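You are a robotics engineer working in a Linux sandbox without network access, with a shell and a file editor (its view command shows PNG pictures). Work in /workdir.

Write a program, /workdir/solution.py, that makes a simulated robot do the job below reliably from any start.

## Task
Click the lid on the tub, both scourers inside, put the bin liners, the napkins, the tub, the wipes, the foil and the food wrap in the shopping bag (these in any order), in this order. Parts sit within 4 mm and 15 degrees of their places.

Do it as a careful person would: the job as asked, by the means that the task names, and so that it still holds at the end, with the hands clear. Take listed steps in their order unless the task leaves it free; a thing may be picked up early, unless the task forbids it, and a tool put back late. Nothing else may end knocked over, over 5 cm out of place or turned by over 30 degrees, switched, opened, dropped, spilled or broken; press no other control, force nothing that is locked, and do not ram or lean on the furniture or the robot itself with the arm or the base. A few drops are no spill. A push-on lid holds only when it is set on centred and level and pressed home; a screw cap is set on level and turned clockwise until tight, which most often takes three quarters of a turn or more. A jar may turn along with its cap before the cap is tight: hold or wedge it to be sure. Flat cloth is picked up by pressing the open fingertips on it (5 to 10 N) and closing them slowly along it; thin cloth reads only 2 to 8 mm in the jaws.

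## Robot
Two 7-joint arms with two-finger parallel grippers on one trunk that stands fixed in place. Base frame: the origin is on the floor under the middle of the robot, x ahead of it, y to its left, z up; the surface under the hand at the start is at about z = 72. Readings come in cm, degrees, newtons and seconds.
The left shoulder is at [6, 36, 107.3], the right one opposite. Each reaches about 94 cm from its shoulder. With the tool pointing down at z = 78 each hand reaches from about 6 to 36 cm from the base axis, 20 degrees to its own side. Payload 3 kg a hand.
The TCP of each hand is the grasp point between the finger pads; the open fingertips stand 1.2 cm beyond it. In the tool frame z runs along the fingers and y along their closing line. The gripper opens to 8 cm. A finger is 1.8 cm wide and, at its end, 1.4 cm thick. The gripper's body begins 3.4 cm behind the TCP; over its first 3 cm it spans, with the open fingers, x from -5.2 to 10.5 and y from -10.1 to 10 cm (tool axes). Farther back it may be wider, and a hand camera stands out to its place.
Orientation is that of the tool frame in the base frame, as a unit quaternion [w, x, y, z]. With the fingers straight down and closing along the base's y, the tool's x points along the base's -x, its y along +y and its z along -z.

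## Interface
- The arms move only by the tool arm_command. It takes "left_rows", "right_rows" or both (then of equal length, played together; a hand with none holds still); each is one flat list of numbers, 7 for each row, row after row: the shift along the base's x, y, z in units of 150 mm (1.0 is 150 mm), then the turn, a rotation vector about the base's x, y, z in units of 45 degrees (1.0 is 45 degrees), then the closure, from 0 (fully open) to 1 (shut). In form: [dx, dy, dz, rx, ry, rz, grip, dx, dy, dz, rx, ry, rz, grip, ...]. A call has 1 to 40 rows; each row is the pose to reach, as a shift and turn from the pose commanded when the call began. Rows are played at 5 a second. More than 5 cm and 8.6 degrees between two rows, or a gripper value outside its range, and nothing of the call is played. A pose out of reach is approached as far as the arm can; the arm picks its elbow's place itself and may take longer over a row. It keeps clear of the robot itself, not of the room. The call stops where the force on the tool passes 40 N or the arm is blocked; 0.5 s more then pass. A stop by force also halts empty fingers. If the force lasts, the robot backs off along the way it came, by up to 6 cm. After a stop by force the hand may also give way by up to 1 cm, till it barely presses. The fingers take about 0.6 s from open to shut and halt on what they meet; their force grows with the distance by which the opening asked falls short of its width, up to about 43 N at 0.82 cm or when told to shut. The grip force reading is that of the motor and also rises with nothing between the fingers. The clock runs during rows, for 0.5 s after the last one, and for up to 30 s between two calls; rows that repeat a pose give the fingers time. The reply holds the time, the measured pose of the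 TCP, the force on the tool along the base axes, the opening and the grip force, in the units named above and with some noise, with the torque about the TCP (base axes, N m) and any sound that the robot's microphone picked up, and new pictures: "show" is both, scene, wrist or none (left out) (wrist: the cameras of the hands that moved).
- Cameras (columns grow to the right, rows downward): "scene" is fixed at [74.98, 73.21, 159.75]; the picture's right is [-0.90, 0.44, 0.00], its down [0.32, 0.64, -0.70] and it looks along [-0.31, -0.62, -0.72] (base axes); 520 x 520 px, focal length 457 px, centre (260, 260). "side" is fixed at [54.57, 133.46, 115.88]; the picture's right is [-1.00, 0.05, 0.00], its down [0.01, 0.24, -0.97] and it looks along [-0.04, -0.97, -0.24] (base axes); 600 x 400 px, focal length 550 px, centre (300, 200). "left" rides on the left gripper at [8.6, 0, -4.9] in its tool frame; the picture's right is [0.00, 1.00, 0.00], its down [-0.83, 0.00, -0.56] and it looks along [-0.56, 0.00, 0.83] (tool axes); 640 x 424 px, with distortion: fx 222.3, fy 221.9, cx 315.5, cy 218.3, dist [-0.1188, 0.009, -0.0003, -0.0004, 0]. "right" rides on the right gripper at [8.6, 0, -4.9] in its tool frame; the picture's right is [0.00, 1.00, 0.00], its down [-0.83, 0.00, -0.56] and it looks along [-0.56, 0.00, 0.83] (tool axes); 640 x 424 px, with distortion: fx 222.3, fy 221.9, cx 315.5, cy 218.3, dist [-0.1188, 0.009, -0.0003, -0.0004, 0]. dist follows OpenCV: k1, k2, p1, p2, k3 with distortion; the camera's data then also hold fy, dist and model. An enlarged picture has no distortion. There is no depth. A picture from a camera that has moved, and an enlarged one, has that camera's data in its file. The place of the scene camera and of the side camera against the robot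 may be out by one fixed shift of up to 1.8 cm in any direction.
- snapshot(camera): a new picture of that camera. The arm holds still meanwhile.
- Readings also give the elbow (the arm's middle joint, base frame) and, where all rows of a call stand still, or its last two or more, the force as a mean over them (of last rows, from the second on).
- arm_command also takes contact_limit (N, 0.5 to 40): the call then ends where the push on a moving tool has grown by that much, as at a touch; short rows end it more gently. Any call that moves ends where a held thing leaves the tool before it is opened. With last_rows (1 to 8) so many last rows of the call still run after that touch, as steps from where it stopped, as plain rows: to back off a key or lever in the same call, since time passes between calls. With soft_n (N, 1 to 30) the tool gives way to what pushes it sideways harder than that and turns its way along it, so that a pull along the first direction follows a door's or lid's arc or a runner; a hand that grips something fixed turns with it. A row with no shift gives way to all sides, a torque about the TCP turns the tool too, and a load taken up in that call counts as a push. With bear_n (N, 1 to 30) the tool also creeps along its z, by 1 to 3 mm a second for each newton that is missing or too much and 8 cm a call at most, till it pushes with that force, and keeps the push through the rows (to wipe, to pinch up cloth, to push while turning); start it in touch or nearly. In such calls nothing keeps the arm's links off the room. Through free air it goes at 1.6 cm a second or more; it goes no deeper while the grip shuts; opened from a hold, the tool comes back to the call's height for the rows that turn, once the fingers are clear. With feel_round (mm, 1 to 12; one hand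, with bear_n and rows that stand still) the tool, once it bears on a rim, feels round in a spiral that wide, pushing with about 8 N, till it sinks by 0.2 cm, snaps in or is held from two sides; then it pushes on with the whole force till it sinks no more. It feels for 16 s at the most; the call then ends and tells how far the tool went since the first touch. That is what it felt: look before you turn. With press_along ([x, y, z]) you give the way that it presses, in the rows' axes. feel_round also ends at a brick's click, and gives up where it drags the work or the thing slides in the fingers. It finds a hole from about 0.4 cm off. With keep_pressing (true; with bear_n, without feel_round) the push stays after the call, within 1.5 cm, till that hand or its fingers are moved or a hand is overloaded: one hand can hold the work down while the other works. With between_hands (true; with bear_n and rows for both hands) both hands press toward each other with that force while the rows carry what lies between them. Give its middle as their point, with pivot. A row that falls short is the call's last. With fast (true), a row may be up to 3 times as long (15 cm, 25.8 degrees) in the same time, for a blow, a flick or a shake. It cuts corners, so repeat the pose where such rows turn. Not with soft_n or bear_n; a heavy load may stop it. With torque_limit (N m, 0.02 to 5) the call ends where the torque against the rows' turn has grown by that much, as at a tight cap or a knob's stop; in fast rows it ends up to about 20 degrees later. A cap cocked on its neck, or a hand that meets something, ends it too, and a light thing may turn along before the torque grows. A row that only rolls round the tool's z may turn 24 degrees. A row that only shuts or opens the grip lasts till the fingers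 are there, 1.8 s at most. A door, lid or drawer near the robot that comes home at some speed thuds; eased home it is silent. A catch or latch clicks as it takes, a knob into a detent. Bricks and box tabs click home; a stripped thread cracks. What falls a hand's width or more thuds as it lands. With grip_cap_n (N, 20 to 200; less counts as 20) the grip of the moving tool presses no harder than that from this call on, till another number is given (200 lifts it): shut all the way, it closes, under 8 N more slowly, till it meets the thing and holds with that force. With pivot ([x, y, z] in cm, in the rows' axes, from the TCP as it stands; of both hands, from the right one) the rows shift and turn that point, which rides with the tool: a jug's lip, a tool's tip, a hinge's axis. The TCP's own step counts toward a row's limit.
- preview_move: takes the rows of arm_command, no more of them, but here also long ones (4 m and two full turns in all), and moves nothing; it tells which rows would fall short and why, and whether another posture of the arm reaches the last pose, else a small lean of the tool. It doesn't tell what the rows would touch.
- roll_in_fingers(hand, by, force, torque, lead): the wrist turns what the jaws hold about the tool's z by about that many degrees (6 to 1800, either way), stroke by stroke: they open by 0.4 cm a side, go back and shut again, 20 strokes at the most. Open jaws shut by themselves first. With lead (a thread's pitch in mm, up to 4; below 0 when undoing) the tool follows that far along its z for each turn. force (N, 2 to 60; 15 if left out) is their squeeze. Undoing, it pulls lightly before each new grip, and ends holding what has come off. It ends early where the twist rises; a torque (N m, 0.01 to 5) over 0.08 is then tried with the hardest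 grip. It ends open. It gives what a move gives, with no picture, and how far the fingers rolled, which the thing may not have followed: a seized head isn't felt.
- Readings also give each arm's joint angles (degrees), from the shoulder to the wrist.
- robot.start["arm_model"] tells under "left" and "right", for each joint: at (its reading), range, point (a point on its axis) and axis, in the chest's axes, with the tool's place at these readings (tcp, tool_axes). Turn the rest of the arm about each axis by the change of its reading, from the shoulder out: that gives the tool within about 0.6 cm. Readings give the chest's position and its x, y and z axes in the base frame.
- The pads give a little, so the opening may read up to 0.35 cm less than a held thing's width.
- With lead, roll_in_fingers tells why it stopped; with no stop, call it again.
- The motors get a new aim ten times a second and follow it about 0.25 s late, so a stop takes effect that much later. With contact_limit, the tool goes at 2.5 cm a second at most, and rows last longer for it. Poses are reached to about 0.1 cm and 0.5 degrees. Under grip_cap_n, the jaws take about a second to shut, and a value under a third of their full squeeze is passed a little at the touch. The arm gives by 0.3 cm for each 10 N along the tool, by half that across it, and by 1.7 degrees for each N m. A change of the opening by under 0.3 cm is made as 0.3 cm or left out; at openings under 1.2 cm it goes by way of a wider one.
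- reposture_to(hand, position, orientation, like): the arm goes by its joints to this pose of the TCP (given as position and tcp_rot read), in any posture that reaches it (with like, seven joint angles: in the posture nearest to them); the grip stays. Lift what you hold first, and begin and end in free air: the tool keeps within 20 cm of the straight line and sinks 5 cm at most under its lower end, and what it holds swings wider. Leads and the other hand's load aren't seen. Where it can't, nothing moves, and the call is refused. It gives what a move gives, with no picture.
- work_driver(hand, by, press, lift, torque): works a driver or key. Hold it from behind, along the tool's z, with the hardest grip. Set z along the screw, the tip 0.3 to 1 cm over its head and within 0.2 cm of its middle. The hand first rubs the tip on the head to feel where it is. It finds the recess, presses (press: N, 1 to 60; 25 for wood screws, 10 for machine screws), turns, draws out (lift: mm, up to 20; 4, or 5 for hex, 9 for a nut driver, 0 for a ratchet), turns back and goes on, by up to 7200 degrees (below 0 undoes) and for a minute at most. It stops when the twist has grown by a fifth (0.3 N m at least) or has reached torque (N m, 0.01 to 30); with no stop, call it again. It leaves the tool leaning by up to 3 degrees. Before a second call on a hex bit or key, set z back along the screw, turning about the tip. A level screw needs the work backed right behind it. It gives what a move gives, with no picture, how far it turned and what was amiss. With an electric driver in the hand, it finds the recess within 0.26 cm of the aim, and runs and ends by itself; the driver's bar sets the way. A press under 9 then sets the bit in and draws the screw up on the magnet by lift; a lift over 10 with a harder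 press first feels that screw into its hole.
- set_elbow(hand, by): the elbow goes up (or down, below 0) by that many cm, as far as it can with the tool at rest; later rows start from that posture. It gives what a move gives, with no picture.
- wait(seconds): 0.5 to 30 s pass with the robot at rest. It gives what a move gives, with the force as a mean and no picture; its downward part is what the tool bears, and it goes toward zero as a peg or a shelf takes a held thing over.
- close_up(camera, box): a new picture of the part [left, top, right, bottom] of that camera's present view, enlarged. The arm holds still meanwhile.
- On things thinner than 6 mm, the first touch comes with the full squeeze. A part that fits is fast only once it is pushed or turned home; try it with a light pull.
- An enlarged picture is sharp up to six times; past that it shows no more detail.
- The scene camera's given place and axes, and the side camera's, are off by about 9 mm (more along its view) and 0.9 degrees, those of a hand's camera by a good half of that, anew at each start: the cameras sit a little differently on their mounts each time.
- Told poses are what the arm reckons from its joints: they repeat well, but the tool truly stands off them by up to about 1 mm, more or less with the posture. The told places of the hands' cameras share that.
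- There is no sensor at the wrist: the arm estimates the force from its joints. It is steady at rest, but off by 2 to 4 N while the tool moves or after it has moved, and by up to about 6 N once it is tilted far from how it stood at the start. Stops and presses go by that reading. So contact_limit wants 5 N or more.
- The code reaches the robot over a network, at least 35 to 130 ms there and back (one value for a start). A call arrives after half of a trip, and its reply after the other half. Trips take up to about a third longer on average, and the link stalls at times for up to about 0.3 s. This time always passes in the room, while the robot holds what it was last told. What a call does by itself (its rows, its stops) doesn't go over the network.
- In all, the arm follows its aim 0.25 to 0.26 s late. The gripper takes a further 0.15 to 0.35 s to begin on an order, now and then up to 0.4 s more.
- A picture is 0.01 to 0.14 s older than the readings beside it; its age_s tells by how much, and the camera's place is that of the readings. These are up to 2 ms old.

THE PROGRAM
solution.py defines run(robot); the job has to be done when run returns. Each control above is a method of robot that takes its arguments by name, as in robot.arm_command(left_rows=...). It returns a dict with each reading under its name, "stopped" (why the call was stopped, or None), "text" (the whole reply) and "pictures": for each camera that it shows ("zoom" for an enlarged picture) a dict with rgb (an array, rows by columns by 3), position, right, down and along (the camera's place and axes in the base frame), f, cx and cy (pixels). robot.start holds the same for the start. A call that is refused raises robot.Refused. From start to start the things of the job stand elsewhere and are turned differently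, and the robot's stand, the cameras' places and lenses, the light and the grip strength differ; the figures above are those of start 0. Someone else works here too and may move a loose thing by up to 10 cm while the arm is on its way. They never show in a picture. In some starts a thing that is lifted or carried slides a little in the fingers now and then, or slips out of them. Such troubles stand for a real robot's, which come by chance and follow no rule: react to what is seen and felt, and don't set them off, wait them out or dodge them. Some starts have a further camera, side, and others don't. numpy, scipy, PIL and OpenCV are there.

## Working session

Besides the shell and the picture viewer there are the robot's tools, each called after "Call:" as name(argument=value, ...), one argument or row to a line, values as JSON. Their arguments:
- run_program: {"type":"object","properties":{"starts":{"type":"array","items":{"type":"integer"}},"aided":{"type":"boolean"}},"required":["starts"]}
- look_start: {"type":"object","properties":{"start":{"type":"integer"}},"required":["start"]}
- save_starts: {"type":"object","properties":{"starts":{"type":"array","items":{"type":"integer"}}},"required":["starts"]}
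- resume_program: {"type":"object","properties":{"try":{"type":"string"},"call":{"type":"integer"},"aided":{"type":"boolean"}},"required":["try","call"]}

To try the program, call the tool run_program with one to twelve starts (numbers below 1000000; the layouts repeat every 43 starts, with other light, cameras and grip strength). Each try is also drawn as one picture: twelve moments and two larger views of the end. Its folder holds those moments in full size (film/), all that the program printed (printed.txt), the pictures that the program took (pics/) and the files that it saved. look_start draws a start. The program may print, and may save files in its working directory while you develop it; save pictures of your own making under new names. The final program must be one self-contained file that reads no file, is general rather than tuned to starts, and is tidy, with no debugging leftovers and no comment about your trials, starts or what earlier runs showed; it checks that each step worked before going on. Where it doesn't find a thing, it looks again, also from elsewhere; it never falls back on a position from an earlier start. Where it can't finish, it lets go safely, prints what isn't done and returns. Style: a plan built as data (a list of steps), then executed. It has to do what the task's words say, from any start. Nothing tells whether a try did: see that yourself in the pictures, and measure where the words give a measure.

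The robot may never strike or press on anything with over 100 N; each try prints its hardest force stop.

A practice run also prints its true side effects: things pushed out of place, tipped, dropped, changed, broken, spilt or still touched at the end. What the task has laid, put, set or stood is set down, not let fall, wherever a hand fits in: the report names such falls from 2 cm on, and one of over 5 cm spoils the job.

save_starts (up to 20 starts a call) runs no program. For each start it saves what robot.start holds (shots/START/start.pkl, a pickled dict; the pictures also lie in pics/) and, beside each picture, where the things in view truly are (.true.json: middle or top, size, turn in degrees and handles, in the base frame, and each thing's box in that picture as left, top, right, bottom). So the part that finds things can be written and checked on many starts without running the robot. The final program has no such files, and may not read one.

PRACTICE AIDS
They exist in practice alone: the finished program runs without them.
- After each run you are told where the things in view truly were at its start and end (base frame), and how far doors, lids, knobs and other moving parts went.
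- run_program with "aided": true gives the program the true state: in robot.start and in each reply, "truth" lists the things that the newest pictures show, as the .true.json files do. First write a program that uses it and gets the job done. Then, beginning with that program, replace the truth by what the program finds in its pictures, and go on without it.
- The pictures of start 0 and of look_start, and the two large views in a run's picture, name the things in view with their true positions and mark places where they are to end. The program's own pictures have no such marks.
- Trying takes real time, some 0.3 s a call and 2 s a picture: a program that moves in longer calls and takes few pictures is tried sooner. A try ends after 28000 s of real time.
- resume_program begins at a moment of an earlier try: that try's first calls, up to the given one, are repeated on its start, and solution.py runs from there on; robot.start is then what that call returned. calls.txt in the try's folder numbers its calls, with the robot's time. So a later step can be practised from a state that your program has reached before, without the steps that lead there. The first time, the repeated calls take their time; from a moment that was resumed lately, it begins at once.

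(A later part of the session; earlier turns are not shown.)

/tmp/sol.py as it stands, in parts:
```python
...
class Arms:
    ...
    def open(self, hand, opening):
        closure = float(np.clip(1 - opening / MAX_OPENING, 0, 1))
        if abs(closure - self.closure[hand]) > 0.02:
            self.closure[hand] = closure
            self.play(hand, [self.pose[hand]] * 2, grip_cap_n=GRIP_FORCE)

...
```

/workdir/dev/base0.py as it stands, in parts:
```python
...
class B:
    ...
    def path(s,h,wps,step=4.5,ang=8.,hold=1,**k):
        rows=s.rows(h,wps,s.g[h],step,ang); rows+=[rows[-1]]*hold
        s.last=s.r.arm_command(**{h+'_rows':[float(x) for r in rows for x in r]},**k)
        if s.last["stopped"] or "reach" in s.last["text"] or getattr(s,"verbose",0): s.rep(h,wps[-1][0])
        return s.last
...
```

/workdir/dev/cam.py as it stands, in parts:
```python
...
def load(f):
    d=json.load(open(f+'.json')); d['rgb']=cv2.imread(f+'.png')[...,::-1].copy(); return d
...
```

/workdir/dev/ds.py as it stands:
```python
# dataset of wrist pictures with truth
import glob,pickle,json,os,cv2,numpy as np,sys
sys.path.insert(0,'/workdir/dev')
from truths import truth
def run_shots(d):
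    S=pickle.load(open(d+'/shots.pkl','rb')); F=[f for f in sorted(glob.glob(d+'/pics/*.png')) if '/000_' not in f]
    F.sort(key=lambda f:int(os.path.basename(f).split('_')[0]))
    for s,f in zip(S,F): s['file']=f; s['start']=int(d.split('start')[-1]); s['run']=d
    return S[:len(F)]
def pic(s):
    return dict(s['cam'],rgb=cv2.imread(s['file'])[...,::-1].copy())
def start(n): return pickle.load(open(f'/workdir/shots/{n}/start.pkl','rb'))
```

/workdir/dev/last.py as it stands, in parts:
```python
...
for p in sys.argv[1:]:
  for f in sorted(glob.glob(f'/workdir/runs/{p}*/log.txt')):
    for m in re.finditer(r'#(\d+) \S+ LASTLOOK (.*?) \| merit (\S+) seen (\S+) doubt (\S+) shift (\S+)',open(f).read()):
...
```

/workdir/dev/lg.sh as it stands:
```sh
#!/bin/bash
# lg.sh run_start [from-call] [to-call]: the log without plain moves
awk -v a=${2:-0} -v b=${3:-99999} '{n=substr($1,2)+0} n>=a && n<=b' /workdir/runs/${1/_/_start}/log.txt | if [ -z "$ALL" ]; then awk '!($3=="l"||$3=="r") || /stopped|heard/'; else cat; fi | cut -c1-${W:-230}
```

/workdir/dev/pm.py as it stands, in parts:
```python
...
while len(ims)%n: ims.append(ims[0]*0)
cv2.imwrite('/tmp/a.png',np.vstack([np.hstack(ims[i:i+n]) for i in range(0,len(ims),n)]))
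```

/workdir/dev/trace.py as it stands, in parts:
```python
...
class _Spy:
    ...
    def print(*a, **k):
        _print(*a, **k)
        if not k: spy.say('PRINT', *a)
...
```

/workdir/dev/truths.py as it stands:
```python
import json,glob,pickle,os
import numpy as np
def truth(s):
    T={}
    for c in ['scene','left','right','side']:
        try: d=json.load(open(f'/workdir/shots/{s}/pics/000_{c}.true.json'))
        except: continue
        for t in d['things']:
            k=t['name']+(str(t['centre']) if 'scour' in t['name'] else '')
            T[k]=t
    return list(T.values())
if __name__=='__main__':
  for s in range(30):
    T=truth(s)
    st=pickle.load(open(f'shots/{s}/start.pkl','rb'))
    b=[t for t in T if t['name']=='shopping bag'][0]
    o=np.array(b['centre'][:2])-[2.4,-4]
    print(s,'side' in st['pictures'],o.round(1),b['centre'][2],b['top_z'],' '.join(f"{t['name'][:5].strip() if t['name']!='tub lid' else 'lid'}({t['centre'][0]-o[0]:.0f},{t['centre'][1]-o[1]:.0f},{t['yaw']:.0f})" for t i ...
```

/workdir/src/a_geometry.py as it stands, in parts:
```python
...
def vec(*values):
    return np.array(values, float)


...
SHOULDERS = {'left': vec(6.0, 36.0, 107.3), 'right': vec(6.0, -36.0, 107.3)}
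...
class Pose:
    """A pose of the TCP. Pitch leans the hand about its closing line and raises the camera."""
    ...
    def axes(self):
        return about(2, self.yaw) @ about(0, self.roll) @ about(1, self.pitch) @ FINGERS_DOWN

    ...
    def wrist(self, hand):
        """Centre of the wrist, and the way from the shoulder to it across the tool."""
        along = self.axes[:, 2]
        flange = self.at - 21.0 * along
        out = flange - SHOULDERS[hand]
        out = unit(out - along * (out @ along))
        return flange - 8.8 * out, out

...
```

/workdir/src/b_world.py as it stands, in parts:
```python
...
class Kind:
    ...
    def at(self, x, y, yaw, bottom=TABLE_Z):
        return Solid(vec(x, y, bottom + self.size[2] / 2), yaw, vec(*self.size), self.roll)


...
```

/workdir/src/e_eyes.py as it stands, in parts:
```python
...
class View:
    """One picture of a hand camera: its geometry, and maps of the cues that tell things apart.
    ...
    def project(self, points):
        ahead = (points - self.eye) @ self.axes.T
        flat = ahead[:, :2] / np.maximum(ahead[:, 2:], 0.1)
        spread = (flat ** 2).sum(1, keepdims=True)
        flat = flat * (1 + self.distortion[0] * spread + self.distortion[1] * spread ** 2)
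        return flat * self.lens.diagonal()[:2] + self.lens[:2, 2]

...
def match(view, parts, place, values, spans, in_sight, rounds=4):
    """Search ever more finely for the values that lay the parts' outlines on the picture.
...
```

```bash
cd /workdir; ALL=1 W=190 dev/lg.sh 091_22 | sed -E 's/ q \[[^]]*\]//' | awk '/CHAOS food/{p=1} /put_in_bag \[.bin/{p=0} p' | head -50
```

```text
#163 t=204.4 PRINT CHAOS food wrap [ 0. -5.  0.]
#163 t=204.4 PRINT Setback: the right hand stopped: the held thing left the tool
#163 t=204.4 ===== recover []
#164 t=206.2 r 6 [42.06, -8.58, 98.04] F [-1.1, 2.9, -2.6] w 6.19 ff 0.0 
#165 t=207.6 r 2 [42.03, -8.57, 98.04] F [-0.5, 3.2, -2.1] w 7.97 ff 0.0 
#166 t=207.6 seen 2.3s food wra (42.3,-10.2,220) d0.24 e0.19  
#166 t=207.6 ===== fold_handle_out []
#167 t=207.6 viewpoint 0.0s right [ 43.3  -2.9 112.1] y30 p0 r0
#168 t=211.4 r 5 [43.32, -2.9, 112.14] F [1.1, -0.2, -0.5] w 7.97 ff 0.0 
#169 t=211.4 seen 0.9s bag (41.4,-4.1,0) d0.30 e0.43  droop []
#169 t=211.4 ===== put_in_bag ['food wrap']
#171 t=211.4 transfer 0.9s food wrap right c3.5 [ 42.1 -10.   75. ] y40 p15 r-20 o6.2 0.0 step[-0.3  1.8]
#172 t=215.0 r 5 [41.84, -8.16, 97.96] F [-1.3, 1.5, -0.2] w 7.97 ff 0.2 
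#173 t=215.0 seen 1.1s food wra (42.3,-10.1,220) d0.24 e0.18  
#175 t=215.0 transfer 0.0s food wrap right c3.4 [ 42.2 -10.   75. ] y40 p15 r-20 o6.2 0.0 step[-0.3  1.8]
#176 t=218.1 r 6 [41.93, -8.2, 81.94] F [0.0, 0.8, 1.1] w 7.97 ff 0.1 
#177 t=218.1 seen 1.0s food wra (42.4,-10.0,220) d0.16 e0.05  
#179 t=218.1 transfer 0.0s food wrap right c4.2 [42.3 -9.8 75. ] y40 p15 r-20 o6.2 0.0 step[-0.3  1.8]
#180 t=220.0 r 1 [41.91, -8.17, 81.95] F [-1.9, 0.6, 1.1] w 7.97 ff 0.1 
#181 t=221.8 r 2 [41.91, -8.17, 81.95] F [-1.9, 0.6, 1.1] w 6.19 ff 0.2 
#182 t=222.9 r 3 [42.29, -9.81, 78.44] F [-0.1, 3.2, 0.4] w 6.19 ff 0.2 
#183 t=225.7 r 11 [42.31, -9.87, 74.98] F [-0.3, 1.0, 1.9] w 6.17 ff 0.0 {'contact_limit': 8}
#184 t=228.2 r 4 [42.3, -9.88, 74.97] F [-0.1, 1.3, 0.3] w 4.25 ff 19.5 
#185 t=229.4 r 3 [42.31, -9.85, 78.44] F [-0.1, 2.2, -3.6] w 4.25 ff 20.0 
#186 t=230.6 r 3 [41.94, -8.09, 81.96] F [2.0, 3.0, -0.9] w 4.25 ff 19.1 
#187 t=230.6 placement 0.0s food wrap right c0.9 [ 41.9 -11.   75. ] y39 p15 r-10 o4.9 0.0 step[-0.2  2.1]
#188 t=232.4 r 6 [41.84, -8.26, 98.04] F [-1.1, -0.5, -2.7] w 4.25 ff 19.1 
#189 t=233.5 r 3 [41.75, -8.88, 97.98] F [-2.0, 2.9, -2.6] w 4.25 ff 19.0 
#190 t=233.5 seen 0.8s   
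#191 t=233.5 placement 0.0s food wrap right c1.0 [ 41.9 -11.   75. ] y39 p15 r-10 o4.9 0.0 step[-0.2  2.1]
#192 t=235.2 r 1 [41.76, -8.88, 97.99] F [-1.2, 2.8, -2.0] w 4.25 ff 19.0 
#193 t=238.1 r 12 [41.8, -10.91, 76.43] F [-2.0, 0.6, -2.8] w 4.25 ff 19.2 
#194 t=240.4 r 10 [41.89, -11.01, 75.05] F [-0.3, 0.3, 0.0] w 4.25 ff 19.2 {'contact_limit': 8} stopped in row 9 (right hand): the force on the tool changed b
#195 t=241.8 r 2 [41.89, -11.01, 75.05] F [-0.6, 0.4, 0.2] w 4.94 ff 0.2 
#196 t=243.0 r 3 [41.87, -10.93, 77.01] F [-0.8, 1.7, -0.8] w 4.94 ff 0.0 
#197 t=243.9 r 2 [41.63, -8.92, 78.01] F [1.4, 0.1, -2.5] w 4.94 ff 0.0 
#198 t=245.9 r 7 [41.72, -8.86, 97.96] F [-1.3, 0.2, -1.3] w 4.94 ff 0.1 
#199 t=245.9 seen 1.0s @food wr (41.6,-10.9,40) d0.24 e0.16  
#200 t=245.9 viewpoint 0.0s right [ 43.   -3.2 112.1] y30 p0 r0
#201 t=248.5 r 5 [43.04, -3.23, 112.14] F [0.2, -0.9, -1.6] w 4.94 ff 0.1 
#202 t=248.5 seen 0.2s bag (41.4,-4.0,0) d0.30 e0.42  droop []
```

```bash
cd /workdir; ALL=1 W=330 dev/lg.sh 091_7 46 56; ALL=1 W=200 dev/lg.sh 091_7 135 143 | sed -E 's/ q \[[^]]*\]//'; ALL=1 W=200 dev/lg.sh 091_7 176 188 | sed -E 's/ q \[[^]]*\]//'; python3 - <<'EOF'
import pickle
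S=pickle.load(open('/workdir/runs/091_start7/shots.pkl','rb'))
for s in S:
    if 128<s['n']<260: print(s['n'],[(q['name'][:7],q['centre'],q['tilt']) for q in s['truth'] if q['name'] in('tub','steel scourer')])
EOF
```

```text
#46 t=56.7 transfer 0.2s second scourer left c1.3 [51.6 19.4 74.6] y-30 p-28 r0 o6.8 0.0 step[0. 0.]
#47 t=59.5 l 1 [51.65, 19.66, 81.77] F [-0.9, 2.5, 0.6] w 6.77 ff 0.0 q [-6, 24, 25, 153, 6, -22, -22] 
#48 t=60.7 l 3 [51.58, 19.38, 78.16] F [-2.3, 3.2, 1.3] w 6.77 ff 0.0 q [-3, 32, 22, 150, 7, -27, -24] 
#49 t=60.7 LASTLOOK second scourer | merit 0.82 seen 1.00 doubt 0.21 shift 0.15
#50 t=63.8 l 12 [51.69, 19.42, 74.6] F [-1.5, 1.0, 1.1] w 6.77 ff 0.0 q [-1, 38, 19, 147, 8, -31, -26] {'contact_limit': 8}
#51 t=65.6 l 4 [51.66, 19.41, 74.61] F [-1.3, 1.0, 1.1] w 4.1 ff 21.9 q [-1, 38, 20, 147, 8, -31, -26] 
#52 t=66.8 l 3 [51.55, 19.41, 78.23] F [1.3, 1.9, -1.5] w 4.1 ff 22.4 q [-3, 31, 22, 150, 7, -27, -24] 
#53 t=68.0 l 3 [51.7, 19.73, 81.77] F [-2.7, 2.1, 0.1] w 4.1 ff 21.6 q [-6, 24, 24, 153, 6, -22, -22] 
#54 t=68.0 preview left hand would fall short: row 4 (row 4: joint 6 at its end (1 is at the shoulder); short by 3.2 cm and 0.0 degrees; another posture of the arm reaches the last pose)
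#54 t=68.0 placement 0.0s second scourer None
#54 t=68.0 PRINT Setback: the tub is out of reach
#54 t=68.0 ===== recover []
#54 t=68.0 free_spots 2.8s second scourer ('left', 'right') 80
#55 t=68.0 placement 0.1s second scourer left c0.1 [52.1 21.3 74.6] y-30 p-28 r0 o6.8 0.0 step[0. 0.]
#56 t=71.8 l 1 [52.1, 21.28, 81.76] F [-2.1, 2.4, 0.9] w 4.1 ff 22.3 q [-10, 24, 25, 153, 2, -22, -22] 
#135 t=159.4 placement 0.0s second scourer left c0.4 [48.1 21.3 74.6] y-30 p-28 r0 o6.8 0.0 step[0. 0.]
#136 t=161.6 l 1 [48.14, 21.3, 81.81] F [-1.8, 0.2, 0.5] w 4.08 ff 21.8 
#137 t=163.4 l 6 [48.16, 21.27, 77.18] F [-3.3, 0.0, 1.6] w 4.08 ff 21.7  left hand out of reach, approached as far as the arm can: row 6 (row 6: joint 6 at its end (1 
#138 t=164.8 l 12 [48.14, 21.24, 76.8] F [-1.0, 2.9, 1.2] w 4.08 ff 21.5 {'contact_limit': 8} left hand out of reach, approached as far as the arm can: row 4 (row 4: j
#139 t=166.2 l 2 [48.14, 21.24, 76.79] F [-0.9, 2.8, 1.3] w 6.79 ff 0.1 
#140 t=167.2 l 2 [48.18, 21.3, 78.16] F [-1.7, 1.4, -0.6] w 6.79 ff 0.0 
#141 t=168.4 l 3 [48.13, 21.21, 81.8] F [-1.3, 1.3, 0.0] w 6.79 ff 0.0 
#142 t=168.4 seen 1.3s second s LOST {'first scourer': 1} 
#143 t=173.0 l 6 [48.13, 21.27, 98.0] F [-1.7, 2.2, -1.7] w 6.79 ff 0.1 
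#176 t=211.8 placement 0.0s second scourer left c0.1 [41.2 14.9 75.5] y-46 p-28 r0 o6.8 0.0 step[0. 0.]
#177 t=213.8 l 1 [41.37, 14.98, 82.75] F [-2.2, 2.9, 0.7] w 4.39 ff 21.3 
#178 t=215.3 l 6 [41.32, 14.9, 79.16] F [-0.6, 3.2, -0.1] w 4.39 ff 21.9  left hand out of reach, approached as far as the arm can: row 5 (row 5: joint 1, 6 at it
#179 t=216.9 l 16 [41.43, 14.99, 78.5] F [0.3, 1.7, 1.0] w 4.39 ff 21.8 {'contact_limit': 8} left hand out of reach, approached as far as the arm can: row 5 (row 
#180 t=218.3 l 2 [41.43, 14.99, 78.5] F [0.1, 1.7, 1.0] w 6.8 ff 0.1 
#181 t=219.2 l 1 [41.32, 14.98, 79.27] F [-1.7, 4.1, -1.5] w 6.8 ff 0.1 
#182 t=220.4 l 3 [41.19, 14.97, 82.51] F [-2.1, 2.1, 0.7] w 6.8 ff 0.0 
#183 t=220.4 seen 0.8s tub (39.5,16.7,134) d0.19 e0.13; second s (40.3,15.4,3) d0.17 e1.08!! {'first scourer': 1} 
#183 t=220.4 ===== seat_scourer [2]
#184 t=223.6 l 6 [41.32, 14.99, 98.01] F [-3.5, 1.8, -2.4] w 6.8 ff 0.0 
#185 t=223.6 viewpoint 0.0s left [39.3 17.  97.1] y-60 p0 r0
#186 t=225.4 l 6 [39.23, 16.99, 97.14] F [-0.8, 0.3, 0.2] w 6.8 ff 0.1 
#187 t=225.4 seen 0.1s tub (39.6,16.6,134) d0.29 e0.03 {'first scourer': 1, 'second scourer': -1} 
#187 t=225.4 free_spots 2.4s tub ('left', 'right') 80
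130 [('tub', [39.7, 16.7, 73.0], 0), ('steel s', [38.0, 18.5, 74.1], 0), ('steel s', [41.4, 15.0, 81.8], 0)]
134 [('tub', [39.7, 16.7, 73.0], 0), ('steel s', [38.0, 18.5, 74.1], 0), ('steel s', [48.2, 21.3, 80.9], 1)]
142 [('tub', [39.6, 16.6, 73.0], 0), ('steel s', [37.8, 18.4, 74.1], 0), ('steel s', [39.8, 31.0, 74.2], 93)]
145 [('tub', [39.6, 16.6, 73.0], 0), ('steel s', [37.8, 18.4, 74.1], 0), ('steel s', [39.3, 30.7, 74.1], 90)]
148 [('tub', [39.6, 16.6, 73.0], 0), ('steel s', [37.8, 18.4, 74.1], 0), ('steel s', [39.3, 30.7, 74.1], 90)]
155 [('tub', [39.6, 16.6, 73.0], 0), ('steel s', [37.8, 18.4, 74.1], 0), ('steel s', [39.3, 30.7, 74.1], 90)]
159 [('tub', [39.6, 16.6, 73.0], 0), ('steel s', [37.8, 18.4, 74.1], 0), ('steel s', [39.3, 30.7, 74.1], 90)]
172 [('tub', [39.6, 16.6, 73.0], 0), ('steel s', [37.8, 18.4, 74.1], 0), ('steel s', [41.2, 15.1, 97.4], 90)]
175 [('tub', [39.6, 16.6, 73.0], 0), ('steel s', [37.8, 18.4, 74.1], 0), ('steel s', [41.1, 15.1, 82.2], 90)]
183 [('tub', [39.6, 16.6, 73.0], 0), ('steel s', [37.8, 18.3, 74.1], 0), ('steel s', [41.2, 14.8, 74.5], 90)]
187 [('tub', [39.6, 16.6, 73.0], 0), ('steel s', [37.8, 18.3, 74.1], 0), ('steel s', [41.2, 14.8, 74.5], 90)]
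192 [('tub', [39.6, 16.6, 73.0], 0), ('steel s', [37.8, 18.3, 74.1], 0), ('steel s', [41.2, 14.8, 74.5], 90)]
196 [('tub', [39.6, 16.6, 73.0], 0), ('steel s', [37.8, 18.3, 74.1], 0), ('steel s', [41.2, 14.8, 74.5], 90)]
207 [('tub', [40.2, 17.2, 80.3], 0), ('steel s', [38.9, 19.3, 81.4], 1), ('steel s', [41.3, 15.1, 81.8], 90)]
215 [('tub', [40.2, 17.2, 73.0], 0), ('steel s', [39.0, 19.3, 74.1], 0), ('steel s', [41.3, 15.0, 74.5], 90)]
217 [('tub', [40.2, 17.2, 73.0], 0), ('steel s', [39.0, 19.3, 74.1], 0), ('steel s', [41.3, 15.0, 74.5], 90)]
221 [('tub', [40.2, 17.2, 73.0], 0), ('steel s', [39.0, 19.3, 74.1], 0), ('steel s', [41.3, 15.0, 74.5], 90)]
225 [('tub', [40.2, 17.2, 73.0], 0), ('steel s', [39.0, 19.3, 74.1], 0), ('steel s', [41.3, 15.0, 74.5], 90)]
230 [('tub', [40.2, 17.2, 73.0], 0), ('steel s', [39.0, 19.3, 74.1], 0), ('steel s', [41.3, 15.0, 74.5], 90)]
238 [('tub', [40.2, 17.2, 73.0], 0), ('steel s', [39.0, 19.3, 74.1], 0), ('steel s', [41.3, 15.0, 74.5], 90)]
246 [('tub', [40.2, 17.2, 73.0], 0), ('steel s', [39.0, 19.3, 74.1], 0), ('steel s', [41.3, 15.0, 74.5], 90)]
249 [('tub', [40.2, 17.2, 73.0], 0), ('steel s', [39.0, 19.3, 74.1], 0), ('steel s', [41.3, 15.0, 74.5], 90)]
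253 [('tub', [40.2, 17.2, 73.0], 0), ('steel s', [39.0, 19.3, 74.1], 0), ('steel s', [41.3, 15.0, 74.5], 90)]
```

```bash
cd /workdir; for r in 3 13 18 22 30; do echo == $r; dev/lg.sh 091_$r | awk '/CHAOS/{p=1; print; next} /put_in_bag/{if(p&&n++>0){p=0;n=0}} p&&/transfer|placement|PRINT/{ if ($3!=l) print; l=$3}' | cut -c1-130; done
```

```text
== 3
#154 t=206.4 PRINT CHAOS food wrap [ 0. -6. -4.]
#154 t=206.4 PRINT Setback: the right hand stopped: the held thing left the tool
#162 t=213.7 transfer 0.9s food wrap right c2.2 [ 47.9 -13.8  75. ] y40 p0 r0 o6.2 1.2 step[-0.1  1.6]
#178 t=233.0 placement 0.0s food wrap right c1.3 [ 48.  -14.4  75. ] y39 p0 r0 o4.9 1.2 step[-0.2  1.8]
#220 t=290.5 PRINT CHAOS bin liners [-1.  5. 16.]
#220 t=290.5 PRINT Setback: the left hand stopped: the held thing left the tool
#228 t=296.8 transfer 1.3s bin liners left c4.8 [43.4 -2.6 75.5] y-181 p0 r-20 o7.2 1.2 step[ 0.6 -2. ]
#244 t=318.8 placement 0.5s bin liners left c3.1 [44.5 -2.8 75.5] y-136 p0 r-10 o5.9 1.2 step[ 0.4 -2.2]
#288 t=375.7 PRINT CHAOS foil [-2. -0. -1.]
#288 t=375.7 PRINT Setback: the right hand stopped: the held thing left the tool
#296 t=385.4 transfer 0.2s foil right c10.2 [ 43.1 -10.5  75.6] y42 p28 r0 o4.9 -3.0 step[ 0.4 -0.2]
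#312 t=404.2 placement 0.0s foil right c4.1 [ 43.5 -10.3  75.6] y42 p28 r0 o4.9 -3.0 step[ 0.1 -0.1]
#350 t=444.6 PRINT CHAOS wipes [ 4. -9. 17.]
#350 t=444.6 PRINT Setback: the right hand stopped: the held thing left the tool
#463 t=595.5 PRINT CHAOS napkins [ 3.  2. 17.]
#472 t=607.5 transfer 0.1s napkins None
#472 t=607.5 PRINT Fallen into the bag, where no hand gets at it: the napkins
== 13
#226 t=310.5 PRINT CHAOS bin liners [-2.  7. -0.]
#226 t=310.5 PRINT Setback: the left hand stopped: the held thing left the tool
#234 t=318.2 transfer 1.7s bin liners left c4.1 [49.3  3.9 75.4] y-137 p0 r-29 o7.2 0.0 step[0. 0.]
#250 t=338.5 placement 0.1s bin liners left c1.4 [49.1  3.7 75.5] y-136 p0 r-20 o5.9 0.0 step[ 0.4 -1.2]
#290 t=388.9 PRINT CHAOS foil [-1. -1. 17.]
#290 t=388.9 PRINT Setback: the right hand stopped: the held thing left the tool
#295 t=396.8 transfer 0.1s foil None
#295 t=396.8 PRINT Fallen into the bag, where no hand gets at it: the foil
#320 t=423.9 PRINT CHAOS wipes [ 1. -4.  0.]
#328 t=430.0 transfer 0.1s wipes right c6.7 [52.9 -9.9 78.5] y0 p15 r0 o6.6 0.0 step[-0.4  1.7]
#345 t=447.4 placement 0.0s wipes right c0.5 [51.  -8.6 78.5] y168 p15 r0 o6.6 1.2 step[-0.2  1.4]
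== 18
#161 t=228.6 PRINT CHAOS food wrap [ 0. -4.  3.]
#161 t=228.6 PRINT Setback: the right hand stopped: the held thing left the tool
#167 t=235.3 transfer 0.5s food wrap None
#167 t=235.3 PRINT Fallen into the bag, where no hand gets at it: the food wrap
#194 t=269.9 PRINT CHAOS bin liners [-3.  8.  2.]
#200 t=277.8 transfer 0.4s bin liners None
#200 t=277.8 PRINT Fallen into the bag, where no hand gets at it: the bin liners
#221 t=304.4 PRINT CHAOS foil [ 0.  1. 17.]
#228 t=313.3 transfer 0.0s foil left c0.7 [45.9  0.9 75.6] y-137 p0 r0 o5.3 0.0 step[0.2 0.1]
#244 t=333.8 placement 0.0s foil left c0.0 [46.7  2.2 75.6] y-138 p0 r0 o4.9 0.0 step[0. 0.]
#324 t=435.3 PRINT CHAOS napkins [3. 3. 2.]
#324 t=435.3 PRINT Setback: the right hand stopped: the held thing left the tool
#332 t=443.1 transfer 0.8s napkins right c3.0 [46.9  5.2 79.3] y-25 p0 r0 o6.5 -1.2 step[0. 0.]
#349 t=463.5 placement 0.0s napkins right c2.2 [49.6  5.3 79.3] y0 p0 r0 o6.3 -1.2 step[-1.2 -1.3]
== 22
#163 t=204.4 PRINT CHAOS food wrap [ 0. -5.  0.]
#163 t=204.4 PRINT Setback: the right hand stopped: the held thing left the tool
#171 t=211.4 transfer 0.9s food wrap right c3.5 [ 42.1 -10.   75. ] y40 p15 r-20 o6.2 0.0 step[-0.3  1.8]
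#187 t=230.6 placement 0.0s food wrap right c0.9 [ 41.9 -11.   75. ] y39 p15 r-10 o4.9 0.0 step[-0.2  2.1]
#229 t=288.5 PRINT CHAOS bin liners [-3.  8. -3.]
#229 t=288.5 PRINT Setback: the left hand stopped: the held thing left the tool
#237 t=296.3 transfer 3.2s bin liners left c5.4 [39.   3.8 75.5] y-138 p0 r-20 o7.2 0.0 step[ 0.4 -1.2]
#253 t=318.0 placement 0.2s bin liners left c2.1 [39.   3.9 75.5] y-136 p0 r-20 o5.9 0.0 step[ 0.4 -1.2]
== 30
#168 t=245.1 PRINT CHAOS food wrap [ 0. -5.  6.]
#168 t=245.1 PRINT Setback: the right hand stopped: the held thing left the tool
#176 t=251.4 transfer 0.5s food wrap right c2.7 [ 53.1 -28.7  75. ] y39 p0 r0 o6.2 1.2 step[-0.2  1.6]
#192 t=269.6 placement 0.0s food wrap right c1.3 [ 53.  -29.5  75. ] y39 p0 r0 o4.9 1.2 step[-0.2  1.8]
#308 t=401.9 PRINT CHAOS wipes [ 1. -4.  0.]
#308 t=401.9 PRINT Setback: the right hand stopped: the held thing left the tool
#316 t=407.9 transfer 0.0s wipes right c1.4 [ 52.3 -28.2  78.5] y-11 p0 r0 o6.7 0.0 step[0. 0.]
#333 t=424.6 placement 0.0s wipes right c0.8 [ 52.5 -28.9  78.5] y-10 p0 r0 o6.6 0.0 step[-0.1  0.7]
#374 t=466.8 PRINT CHAOS napkins [ 4.  2. 11.]
#374 t=466.8 PRINT Setback: the right hand stopped: the held thing left the tool
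#386 t=481.6 transfer 0.1s napkins None
#408 t=528.9 PRINT Setback: the hand met something over the napkins
```

```bash
cd /workdir; python3 - <<'EOF'
import pickle,glob
st=pickle.load(open(sorted(glob.glob('shots/*/start.pkl'))[0],'rb'))
m=st['arm_model']['left']
print({k:v for k,v in m.items() if k!='joints'} if isinstance(m,dict) else '')
for j in (m['joints'] if isinstance(m,dict) and 'joints' in m else m): print(j)
EOF
grep -H "out of reach, approached" runs/0[5-9]*/log.txt | sed 's/runs\///; s/\/log.txt//; s/ F \[[^]]*\]//; s/out of reach, approached as far as the arm can//' | cut -c1-230 | head -40; echo; grep -H "placement.*None" runs/0[5-9]*/log.txt | sed 's/runs\///; s/\/log.txt//' | head -20; grep -h "preview" runs/0[5-9]*/log.txt | grep -oE "joint [0-9, ]+ at (its|their) ends?|other arm|too far|itself" | sort | uniq -c
```

```text
{'at': [12.78, -19.37, 8.02, 125.13, 2.76, 74.12, 19.63], 'range': [[-164.0, 164.0], [-99.0, 99.0], [-164.0, 164.0], [6.0, 174.0], [-164.0, 164.0], [-33.0, 179.0], [-209.0, 119.0]], 'point': [[6.0, 36.0, 0.0], [6.0, 36.0, 0.0], [-4.22, 38.32, 29.81], [3.04, 35.49, 32.52], [39.82, 21.97, 29.91], [39.82, 21.97, 29.91], [48.11, 19.02, 19.21]], 'axis': [[0.0, 0.0, -1.0], [0.2213, 0.9752, 0.0], [0.3235, -0.0734, -0.9434], [0.3475, 0.9365, 0.0463], [-0.9059, 0.3226, 0.2742], [0.3355, 0.9421, 0.0], [0.0005, -0.0002, 1.0]], 'slides': [False, False, False, False, False, False, False], 'tcp': [48.1, 19.03, 9.21], 'tool_axes': [[-1.0, -0.0006, 0.0005], [-0.0006, 1.0, 0.0002], [-0.0005, 0.0002, -1.0]]}
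at
range
point
axis
slides
tcp
tool_axes
061_start90:#480 t=648.6 l 1 [82.83, 51.56, 97.68] w 7.82 ff 0.1 q [-164, -77, 97, 46, 75, 94, -177]  left hand : row 1 (row 1: joint 1 at its end (1 is at the shoulder); short by 1.0 cm and 2.0 degrees)
061_start93:#58 t=82.3 l 6 [48.24, 20.51, 76.71] w 4.09 ff 17.0 q [-1, 33, 18, 155, 2, -32, -20]  left hand : row 6 (row 6: joint 6 at its end (1 is at the shoulder); short by 0.6 cm and 0.0 degrees)
061_start93:#59 t=83.5 l 10 [48.23, 20.55, 76.39] w 4.09 ff 16.7 q [0, 33, 17, 154, 1, -33, -19] {'contact_limit': 8} left hand : row 3 (row 3: joint 6 at its end (1 is at the shoulder); short by 0.3 cm and 0.0 degrees)
069_start132:#263 t=354.0 r 12 [37.18, -40.33, 76.64] w 6.77 ff 0.1 q [142, -16, -165, 162, -62, 5, 120] {'contact_limit': 8} right hand : row 9 (row 9: joint 3, 7 at its end (1 is at the shoulder); short by 0.5 cm and 0.0 degrees
091_start7:#137 t=163.4 l 6 [48.16, 21.27, 77.18] w 4.08 ff 21.7 q [0, 32, 16, 156, 0, -33, -18]  left hand : row 6 (row 6: joint 6 at its end (1 is at the shoulder); short by 1.1 cm and 0.0 degrees)
091_start7:#138 t=164.8 l 12 [48.14, 21.24, 76.8] w 4.08 ff 21.5 q [-3, 33, 19, 155, 2, -33, -21] {'contact_limit': 8} left hand : row 4 (row 4: joint 6 at its end (1 is at the shoulder); short by 0.5 cm and 0.0 degrees)
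091_start7:#178 t=215.3 l 6 [41.32, 14.9, 79.16] w 4.39 ff 21.9 q [164, -32, -136, 162, 16, -32, -44]  left hand : row 5 (row 5: joint 1, 6 at its end (1 is at the shoulder); short by 1.2 cm and 0.0 degrees)
091_start7:#179 t=216.9 l 16 [41.43, 14.99, 78.5] w 4.39 ff 21.8 q [164, -34, -137, 161, 16, -33, -44] {'contact_limit': 8} left hand : row 5 (row 5: joint 1, 6 at its end (1 is at the shoulder); short by 0.5 cm and 1.0 degrees)

054_start64:#318 t=454.6 placement 0.0s napkins None
061_start93:#52 t=71.5 placement 0.0s second scourer None
069_start130:#355 t=462.9 placement 0.1s closed tub None
084_start219:#294 t=401.2 placement 0.0s napkins None
091_start7:#54 t=68.0 placement 0.0s second scourer None
091_start7:#86 t=106.5 placement 0.0s second scourer None
091_start7:#131 t=154.4 placement 0.0s second scourer None
      6 joint 1 at its end
      5 joint 1, 7 at its end
     21 joint 6 at its end
    359 other arm
```

```bash
cd /workdir; cat > /tmp/q6.py <<'EOF'
import sys; sys.path.insert(0,'/tmp'); from sol import *
import glob,pickle,re
def q6(p,hand):
    back=SHOULDERS[hand]-p.wrist(hand)[0]; s=np.linalg.norm(back)
    return np.degrees(np.arccos(-back@p.axes[:,2]/s)-np.arccos(np.clip((s*s+478)/(78.6*s),-1,1)))-12.1
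E=[]
for d in sorted(glob.glob('runs/08[4]*')+glob.glob('runs/091*')):
    L={}
    for l in open(d+'/log.txt'):
        m=re.match(r'#(\d+) t=\S+ ([lr]) .* q \[([^\]]*)\]',l)
        if m: L[int(m[1])]=(m[2],[int(x) for x in m[3].split(',')])
    for s in pickle.load(open(d+'/shots.pkl','rb')):
        if s['n']-1 in L and L[s['n']-1][0]==s['hand'][0]:
            q=L[s['n']-1][1]; E.append((q6(Pose(**s['pose']),s['hand']),q[5],q[4]))
E=np.array(E); print(len(E))
for a,b in((-60,-20),(-20,0),(0,30),(30,200)):
    e=E[(E[:,0]>=a)&(E[:,0]<b)]; print(a,b,len(e),np.percentile(e[:,1]-e[:,0],[0,10,50,90,100]).round(1) if len(e) else '')
for at,y,p in(((51.69,19.42,74.6),-30,-28),((48.16,21.27,77.18),-30,-28),((41.3,15,79.2),-46,-28),((41.3,15,75.5),-46,-28),((41.3,15,75.5),-46,0),((41.3,15,75.5),-46,-15),((30,30,74),0,0),((36,-40,75),90,15)): print(at,p,round(q6(Pose(vec(*at),y,p),'left' if at[1]>0 else 'right')))
EOF
python3 /tmp/q6.py; cat > /tmp/z.py <<'EOF'
import sys; sys.path.insert(0,'/workdir/dev'); sys.path.insert(0,'/tmp')
from ds import *; from sol import *
S=run_shots('/workdir/runs/091_start7'); L=[]
for n in (19,25,44,155,159,148,183,187):
    s=[x for x in S if x['n']==n][0]; p=pic(s); v=View(p,Pose(**s['pose']))
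    q=[q for q in s['truth'] if q['name']=='steel scourer']; q=max(q,key=lambda q:(q['tilt'],-np.linalg.norm(np.array(q['centre'])-v.eye)))
    u=v.project(np.array([q['centre']]))[0]; r=int(222*4/np.linalg.norm(v.eye-q['centre']))
    im=cv2.resize(cv2.getRectSubPix(p['rgb'][...,::-1].copy(),(2*r,2*r),tuple(map(float,u))),(320,320),interpolation=cv2.INTER_CUBIC); cv2.putText(im,f"{n} tilt {q['tilt']}",(3,14),0,.5,(0,255,255),1); L.append(im)
cv2.imwrite('/tmp/a.png',np.vstack([np.hstack(L[:4]),np.hstack(L[4:])]))
EOF
python3 /tmp/z.py
```

```text
1331
-60 -20 14 [-3.6 -1.3 -0.5 -0.  40.8]
-20 0 18 [-7.2 -1.6 10.1 36.8 45.5]
0 30 380 [-1.2 -0.6  0.6  5.2 66.8]
30 200 919 [-1.1 -0.6  0.2  6.4 45.4]
(51.69, 19.42, 74.6) -28 -31
(48.16, 21.27, 77.18) -28 -33
(41.3, 15, 79.2) -28 -33
(41.3, 15, 75.5) -28 -38
(41.3, 15, 75.5) 0 7
(41.3, 15, 75.5) -15 -17
(30, 30, 74) 0 -16
(36, -40, 75) 15 -6
```

View /tmp/a.png

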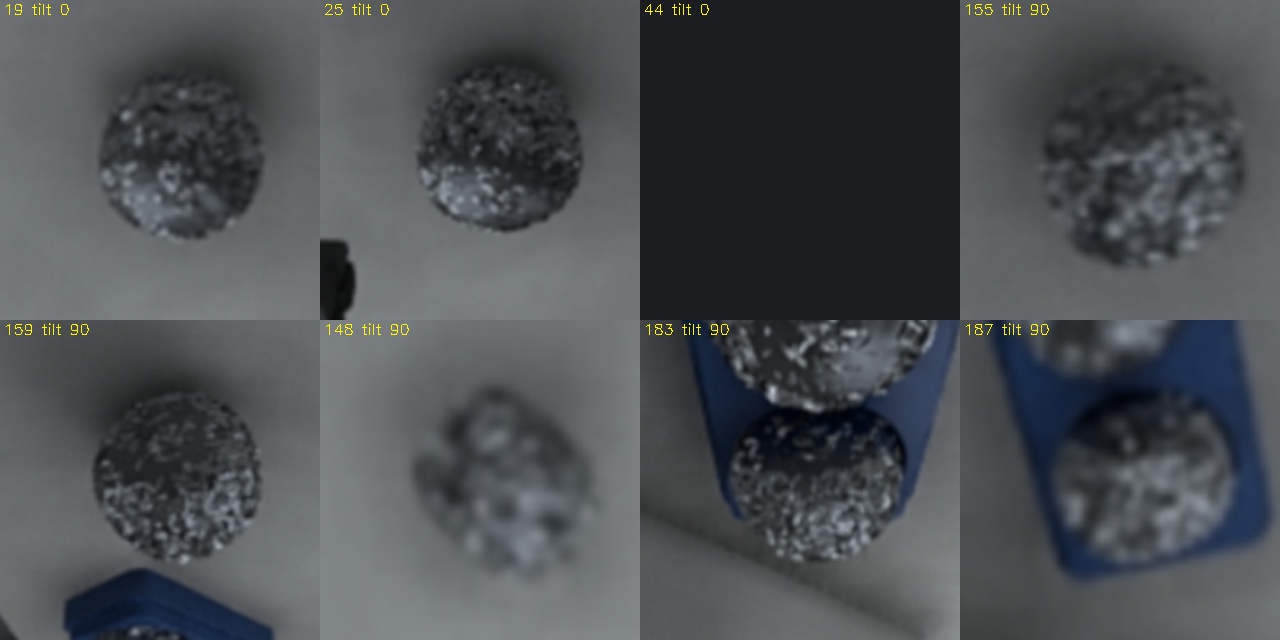

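```bash
cd /workdir && wc -l src/*.py && cat src/a_geometry.py
```

```text
  215 src/a_geometry.py
  159 src/b_world.py
  436 src/c_planner.py
  167 src/d_arms.py
  539 src/e_eyes.py
  494 src/f_job.py
 2010 total
"""Close the scourer tub and pack the shopping bag.

Lengths are in cm, angles in degrees, forces in N, all in the robot's base frame.
"""
import heapq
import re
from collections import Counter
from dataclasses import dataclass, field, replace
from functools import lru_cache
from itertools import chain, count, islice, product
from operator import itemgetter

import cv2
import numpy as np
from scipy import ndimage
from scipy.spatial.transform import Rotation

# --------------------------------------------------------------------------- shapes

TABLE_Z = 72.0
UP = np.array([0.0, 0.0, 1.0])
UNCHECKED = 1.0         # the doubt about a place that no picture has borne out yet
LOST = np.inf


def vec(*values):
    return np.array(values, float)


def unit(v):
    return v / np.linalg.norm(v)


def about(axis, degrees):
    """Rotation matrix about axis 0, 1 or 2."""
    c, s = np.cos(np.radians(degrees)), np.sin(np.radians(degrees))
    i, j = (axis + 1) % 3, (axis + 2) % 3
    m = np.eye(3)
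    m[i, i], m[i, j], m[j, i], m[j, j] = c, -s, s, c
    return m


def heading(yaw):
    return about(2, yaw)[:, 0]


def bearing(v):
    return np.degrees(np.arctan2(v[1], v[0]))


def nearest_turn(angle, to, period=360.0):
    return (angle - to + period / 2) % period - period / 2 + to


@lru_cache(maxsize=None)
def shell(xs, ys, zs, spacing):
    """Points on the surface of the box that spans the three ranges."""
    axes = [np.linspace(a, b, int(np.ceil(abs(b - a) / spacing)) + 1) for a, b in (xs, ys, zs)]
    points = np.array(list(product(*axes)))
    return points[((points == [xs[0], ys[0], zs[0]]) | (points == [xs[1], ys[1], zs[1]])).any(1)]


@dataclass(frozen=True, eq=False)
class Solid:
    """An upright box, or a roll lying along its length; yaw is the heading of the length."""
    centre: np.ndarray
    yaw: float
    size: np.ndarray
    roll: bool = False
    doubt: float = UNCHECKED
    proof: float = 1.0      # the merit of the best match that has shown it to be there
    overturned: bool = False

    @property
    def bottom(self):
        return self.centre[2] - self.size[2] / 2

    @property
    def top(self):
        return self.centre[2] + self.size[2] / 2

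    def shifted(self, by):
        return replace(self, centre=self.centre + by)

    def outer(self, points):
        return np.asarray(points, float) @ about(2, self.yaw).T + self.centre

    def inner(self, points):
        return (np.asarray(points, float) - self.centre) @ about(2, self.yaw)

    def surface(self, spacing=2.5):
        half = self.size / 2
        points = shell(*zip(-half, half), spacing).copy()
        if self.roll:
            points[:, 1:] *= half[1] / np.maximum(np.hypot(*points[:, 1:].T), half[1])[:, None]
        return self.outer(points)

    def distance(self, points):
        """Signed distance from each point to the surface."""
        q = np.abs(self.inner(points))
        if self.roll:
            q = np.stack([q[..., 0], np.hypot(q[..., 1], q[..., 2])], -1) - self.size[:2] / 2
        else:
            q = q - self.size / 2
        return np.linalg.norm(np.maximum(q, 0), axis=-1) + np.minimum(q.max(-1), 0)

    def hides(self, eye, points, margin=0.0):
        """Whether the box round the solid lies between the eye and each point."""
        start = self.inner(eye)
        faces = np.multiply.outer((-1, 1), self.size / 2 + margin) - start
        crossings = faces[:, None] / (self.inner(points) - start + 1e-9)
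        return crossings.min(0).max(1).clip(0) < crossings.max(0).min(1).clip(max=1)

    def height_at(self, points):
        """Height of the upper side under each point; 0 beside the solid."""
        q = np.abs(self.inner(points))
        rise = np.sqrt(np.maximum(self.size[2] ** 2 / 4 - self.roll * q[:, 1] ** 2, 0))
        return np.where((q[:, :2] < self.size[:2] / 2).all(1), self.centre[2] + rise, 0.0)


def gap(points, solids):
    """Least distance from the points to any of the solids, counted up to 5 cm."""
    low, high = points.min(0) - 5.0, points.max(0) + 5.0
    near = [s for s in solids
            if np.linalg.norm(s.centre - s.centre.clip(low, high)) < np.linalg.norm(s.size) / 2]
    return min([5.0] + [solid.distance(points).min() for solid in near])


# --------------------------------------------------------------------------- the hand

FINGERS_DOWN = np.diag([-1.0, 1.0, -1.0])
MAX_OPENING = 8.0
FINGERTIP = 1.2
CAMERA_AT = vec(8.6, 0.0, -4.9)
HAND_BODY = np.vstack([
    shell((-2.0, 2.0), (-10.1, 10.1), (-6.0, -3.4), 2.1),
    shell((-2.8, 2.8), (-10.1, 10.1), (-11.0, -6.5), 2.9),
    shell((-5.2, -3.0), (-1.8, 1.8), (-9.0, -5.0), 2.2),
    shell((7.3, 10.5), (-1.3, 1.3), (-8.0, -4.3), 2.0),
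    shell((-2.8, 2.8), (-9.0, 9.0), (-15.0, -12.0), 3.0),
    shell((-4.0, 4.0), (-4.0, 4.0), (-24.0, -15.0), 4.0)])
FINGER = np.array([(x, y, z)
                   for z, ys in ((1.2, (0, 0.7, 1.45)), (0.4, (0, 1.45)), (-0.45, (0, 1.45)),
                                 (-1.3, (1.0, 2.0)), (-2.1, (1.2, 2.55)), (-3.4, (1.2, 2.55)))
                   for y in ys for x in (-0.9, 0.9)])
SHOULDERS = {'left': vec(6.0, 36.0, 107.3), 'right': vec(6.0, -36.0, 107.3)}
WRIST_MIDDLE = {'left': -45.0, 'right': 45.0}


@dataclass(frozen=True, eq=False)
class Pose:
    """A pose of the TCP. Pitch leans the hand about its closing line and raises the camera."""
    at: np.ndarray
    yaw: float
    pitch: float = 0.0
    roll: float = 0.0

    @property
    def axes(self):
        return about(2, self.yaw) @ about(0, self.roll) @ about(1, self.pitch) @ FINGERS_DOWN

    def shifted(self, by):
        return replace(self, at=self.at + by)

    def raised(self, by):
        """The pose lifted square to its closing line."""
        return self.shifted(by * (about(2, self.yaw) @ about(0, self.roll))[:, 2])

    def level_with(self, z):
        return replace(self, at=vec(self.at[0], self.at[1], z))

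    def towards(self, other, t):
        return Pose(*(a + t * (b - a) for a, b in zip(vars(self).values(), vars(other).values())))

    def away_from(self, other):
        """Distance and turn between two poses."""
        turn = vec(self.yaw - other.yaw, self.pitch - other.pitch, self.roll - other.roll)
        return np.linalg.norm(self.at - other.at), np.linalg.norm(turn)

    def is_near(self, other, distance, turn):
        return all(np.less(self.away_from(other), (distance, turn)))

    def fingers(self, opening):
        finger = FINGER + [0, opening / 2, 0]
        return np.vstack([finger, finger * [1, -1, 1]]) @ self.axes.T + self.at

    def wrist(self, hand):
        """Centre of the wrist, and the way from the shoulder to it across the tool."""
        along = self.axes[:, 2]
        flange = self.at - 21.0 * along
        out = flange - SHOULDERS[hand]
        out = unit(out - along * (out @ along))
        return flange - 8.8 * out, out

    def body(self, hand):
        centre, out = self.wrist(hand)
        along = self.axes[:, 2]
        housing = centre + np.array(list(product((-5, 0, 5), (-5, 0, 5), (4.5,)))) @ [
            out, np.cross(along, out), along]
        return np.vstack([HAND_BODY @ self.axes.T + self.at, housing])

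    def twist(self, hand):
        """How far the last joint is turned from the middle of its range."""
        out, axes = self.wrist(hand)[1], self.axes
        return nearest_turn(np.degrees(np.arctan2(-out @ axes[:, 1], -out @ axes[:, 0])) - WRIST_MIDDLE[hand], 0)

    def wound(self, hand):
        """The same pose, with its yaw counted the way the last joint can turn."""
        yaw = bearing(self.at - SHOULDERS[hand]) + WRIST_MIDDLE[hand] + self.twist(hand)
        return replace(self, yaw=nearest_turn(self.yaw, yaw))

    def strain(self, hand):
        """0 for an easy pose, over 1 for one that the arm cannot take."""
        stretch = np.linalg.norm(self.wrist(hand)[0] - SHOULDERS[hand])
        return max(0.0, (stretch - 62.0) / 9.3, (26.0 - stretch) / 6.5, (abs(self.twist(hand)) - 120.0) / 34.0)
```

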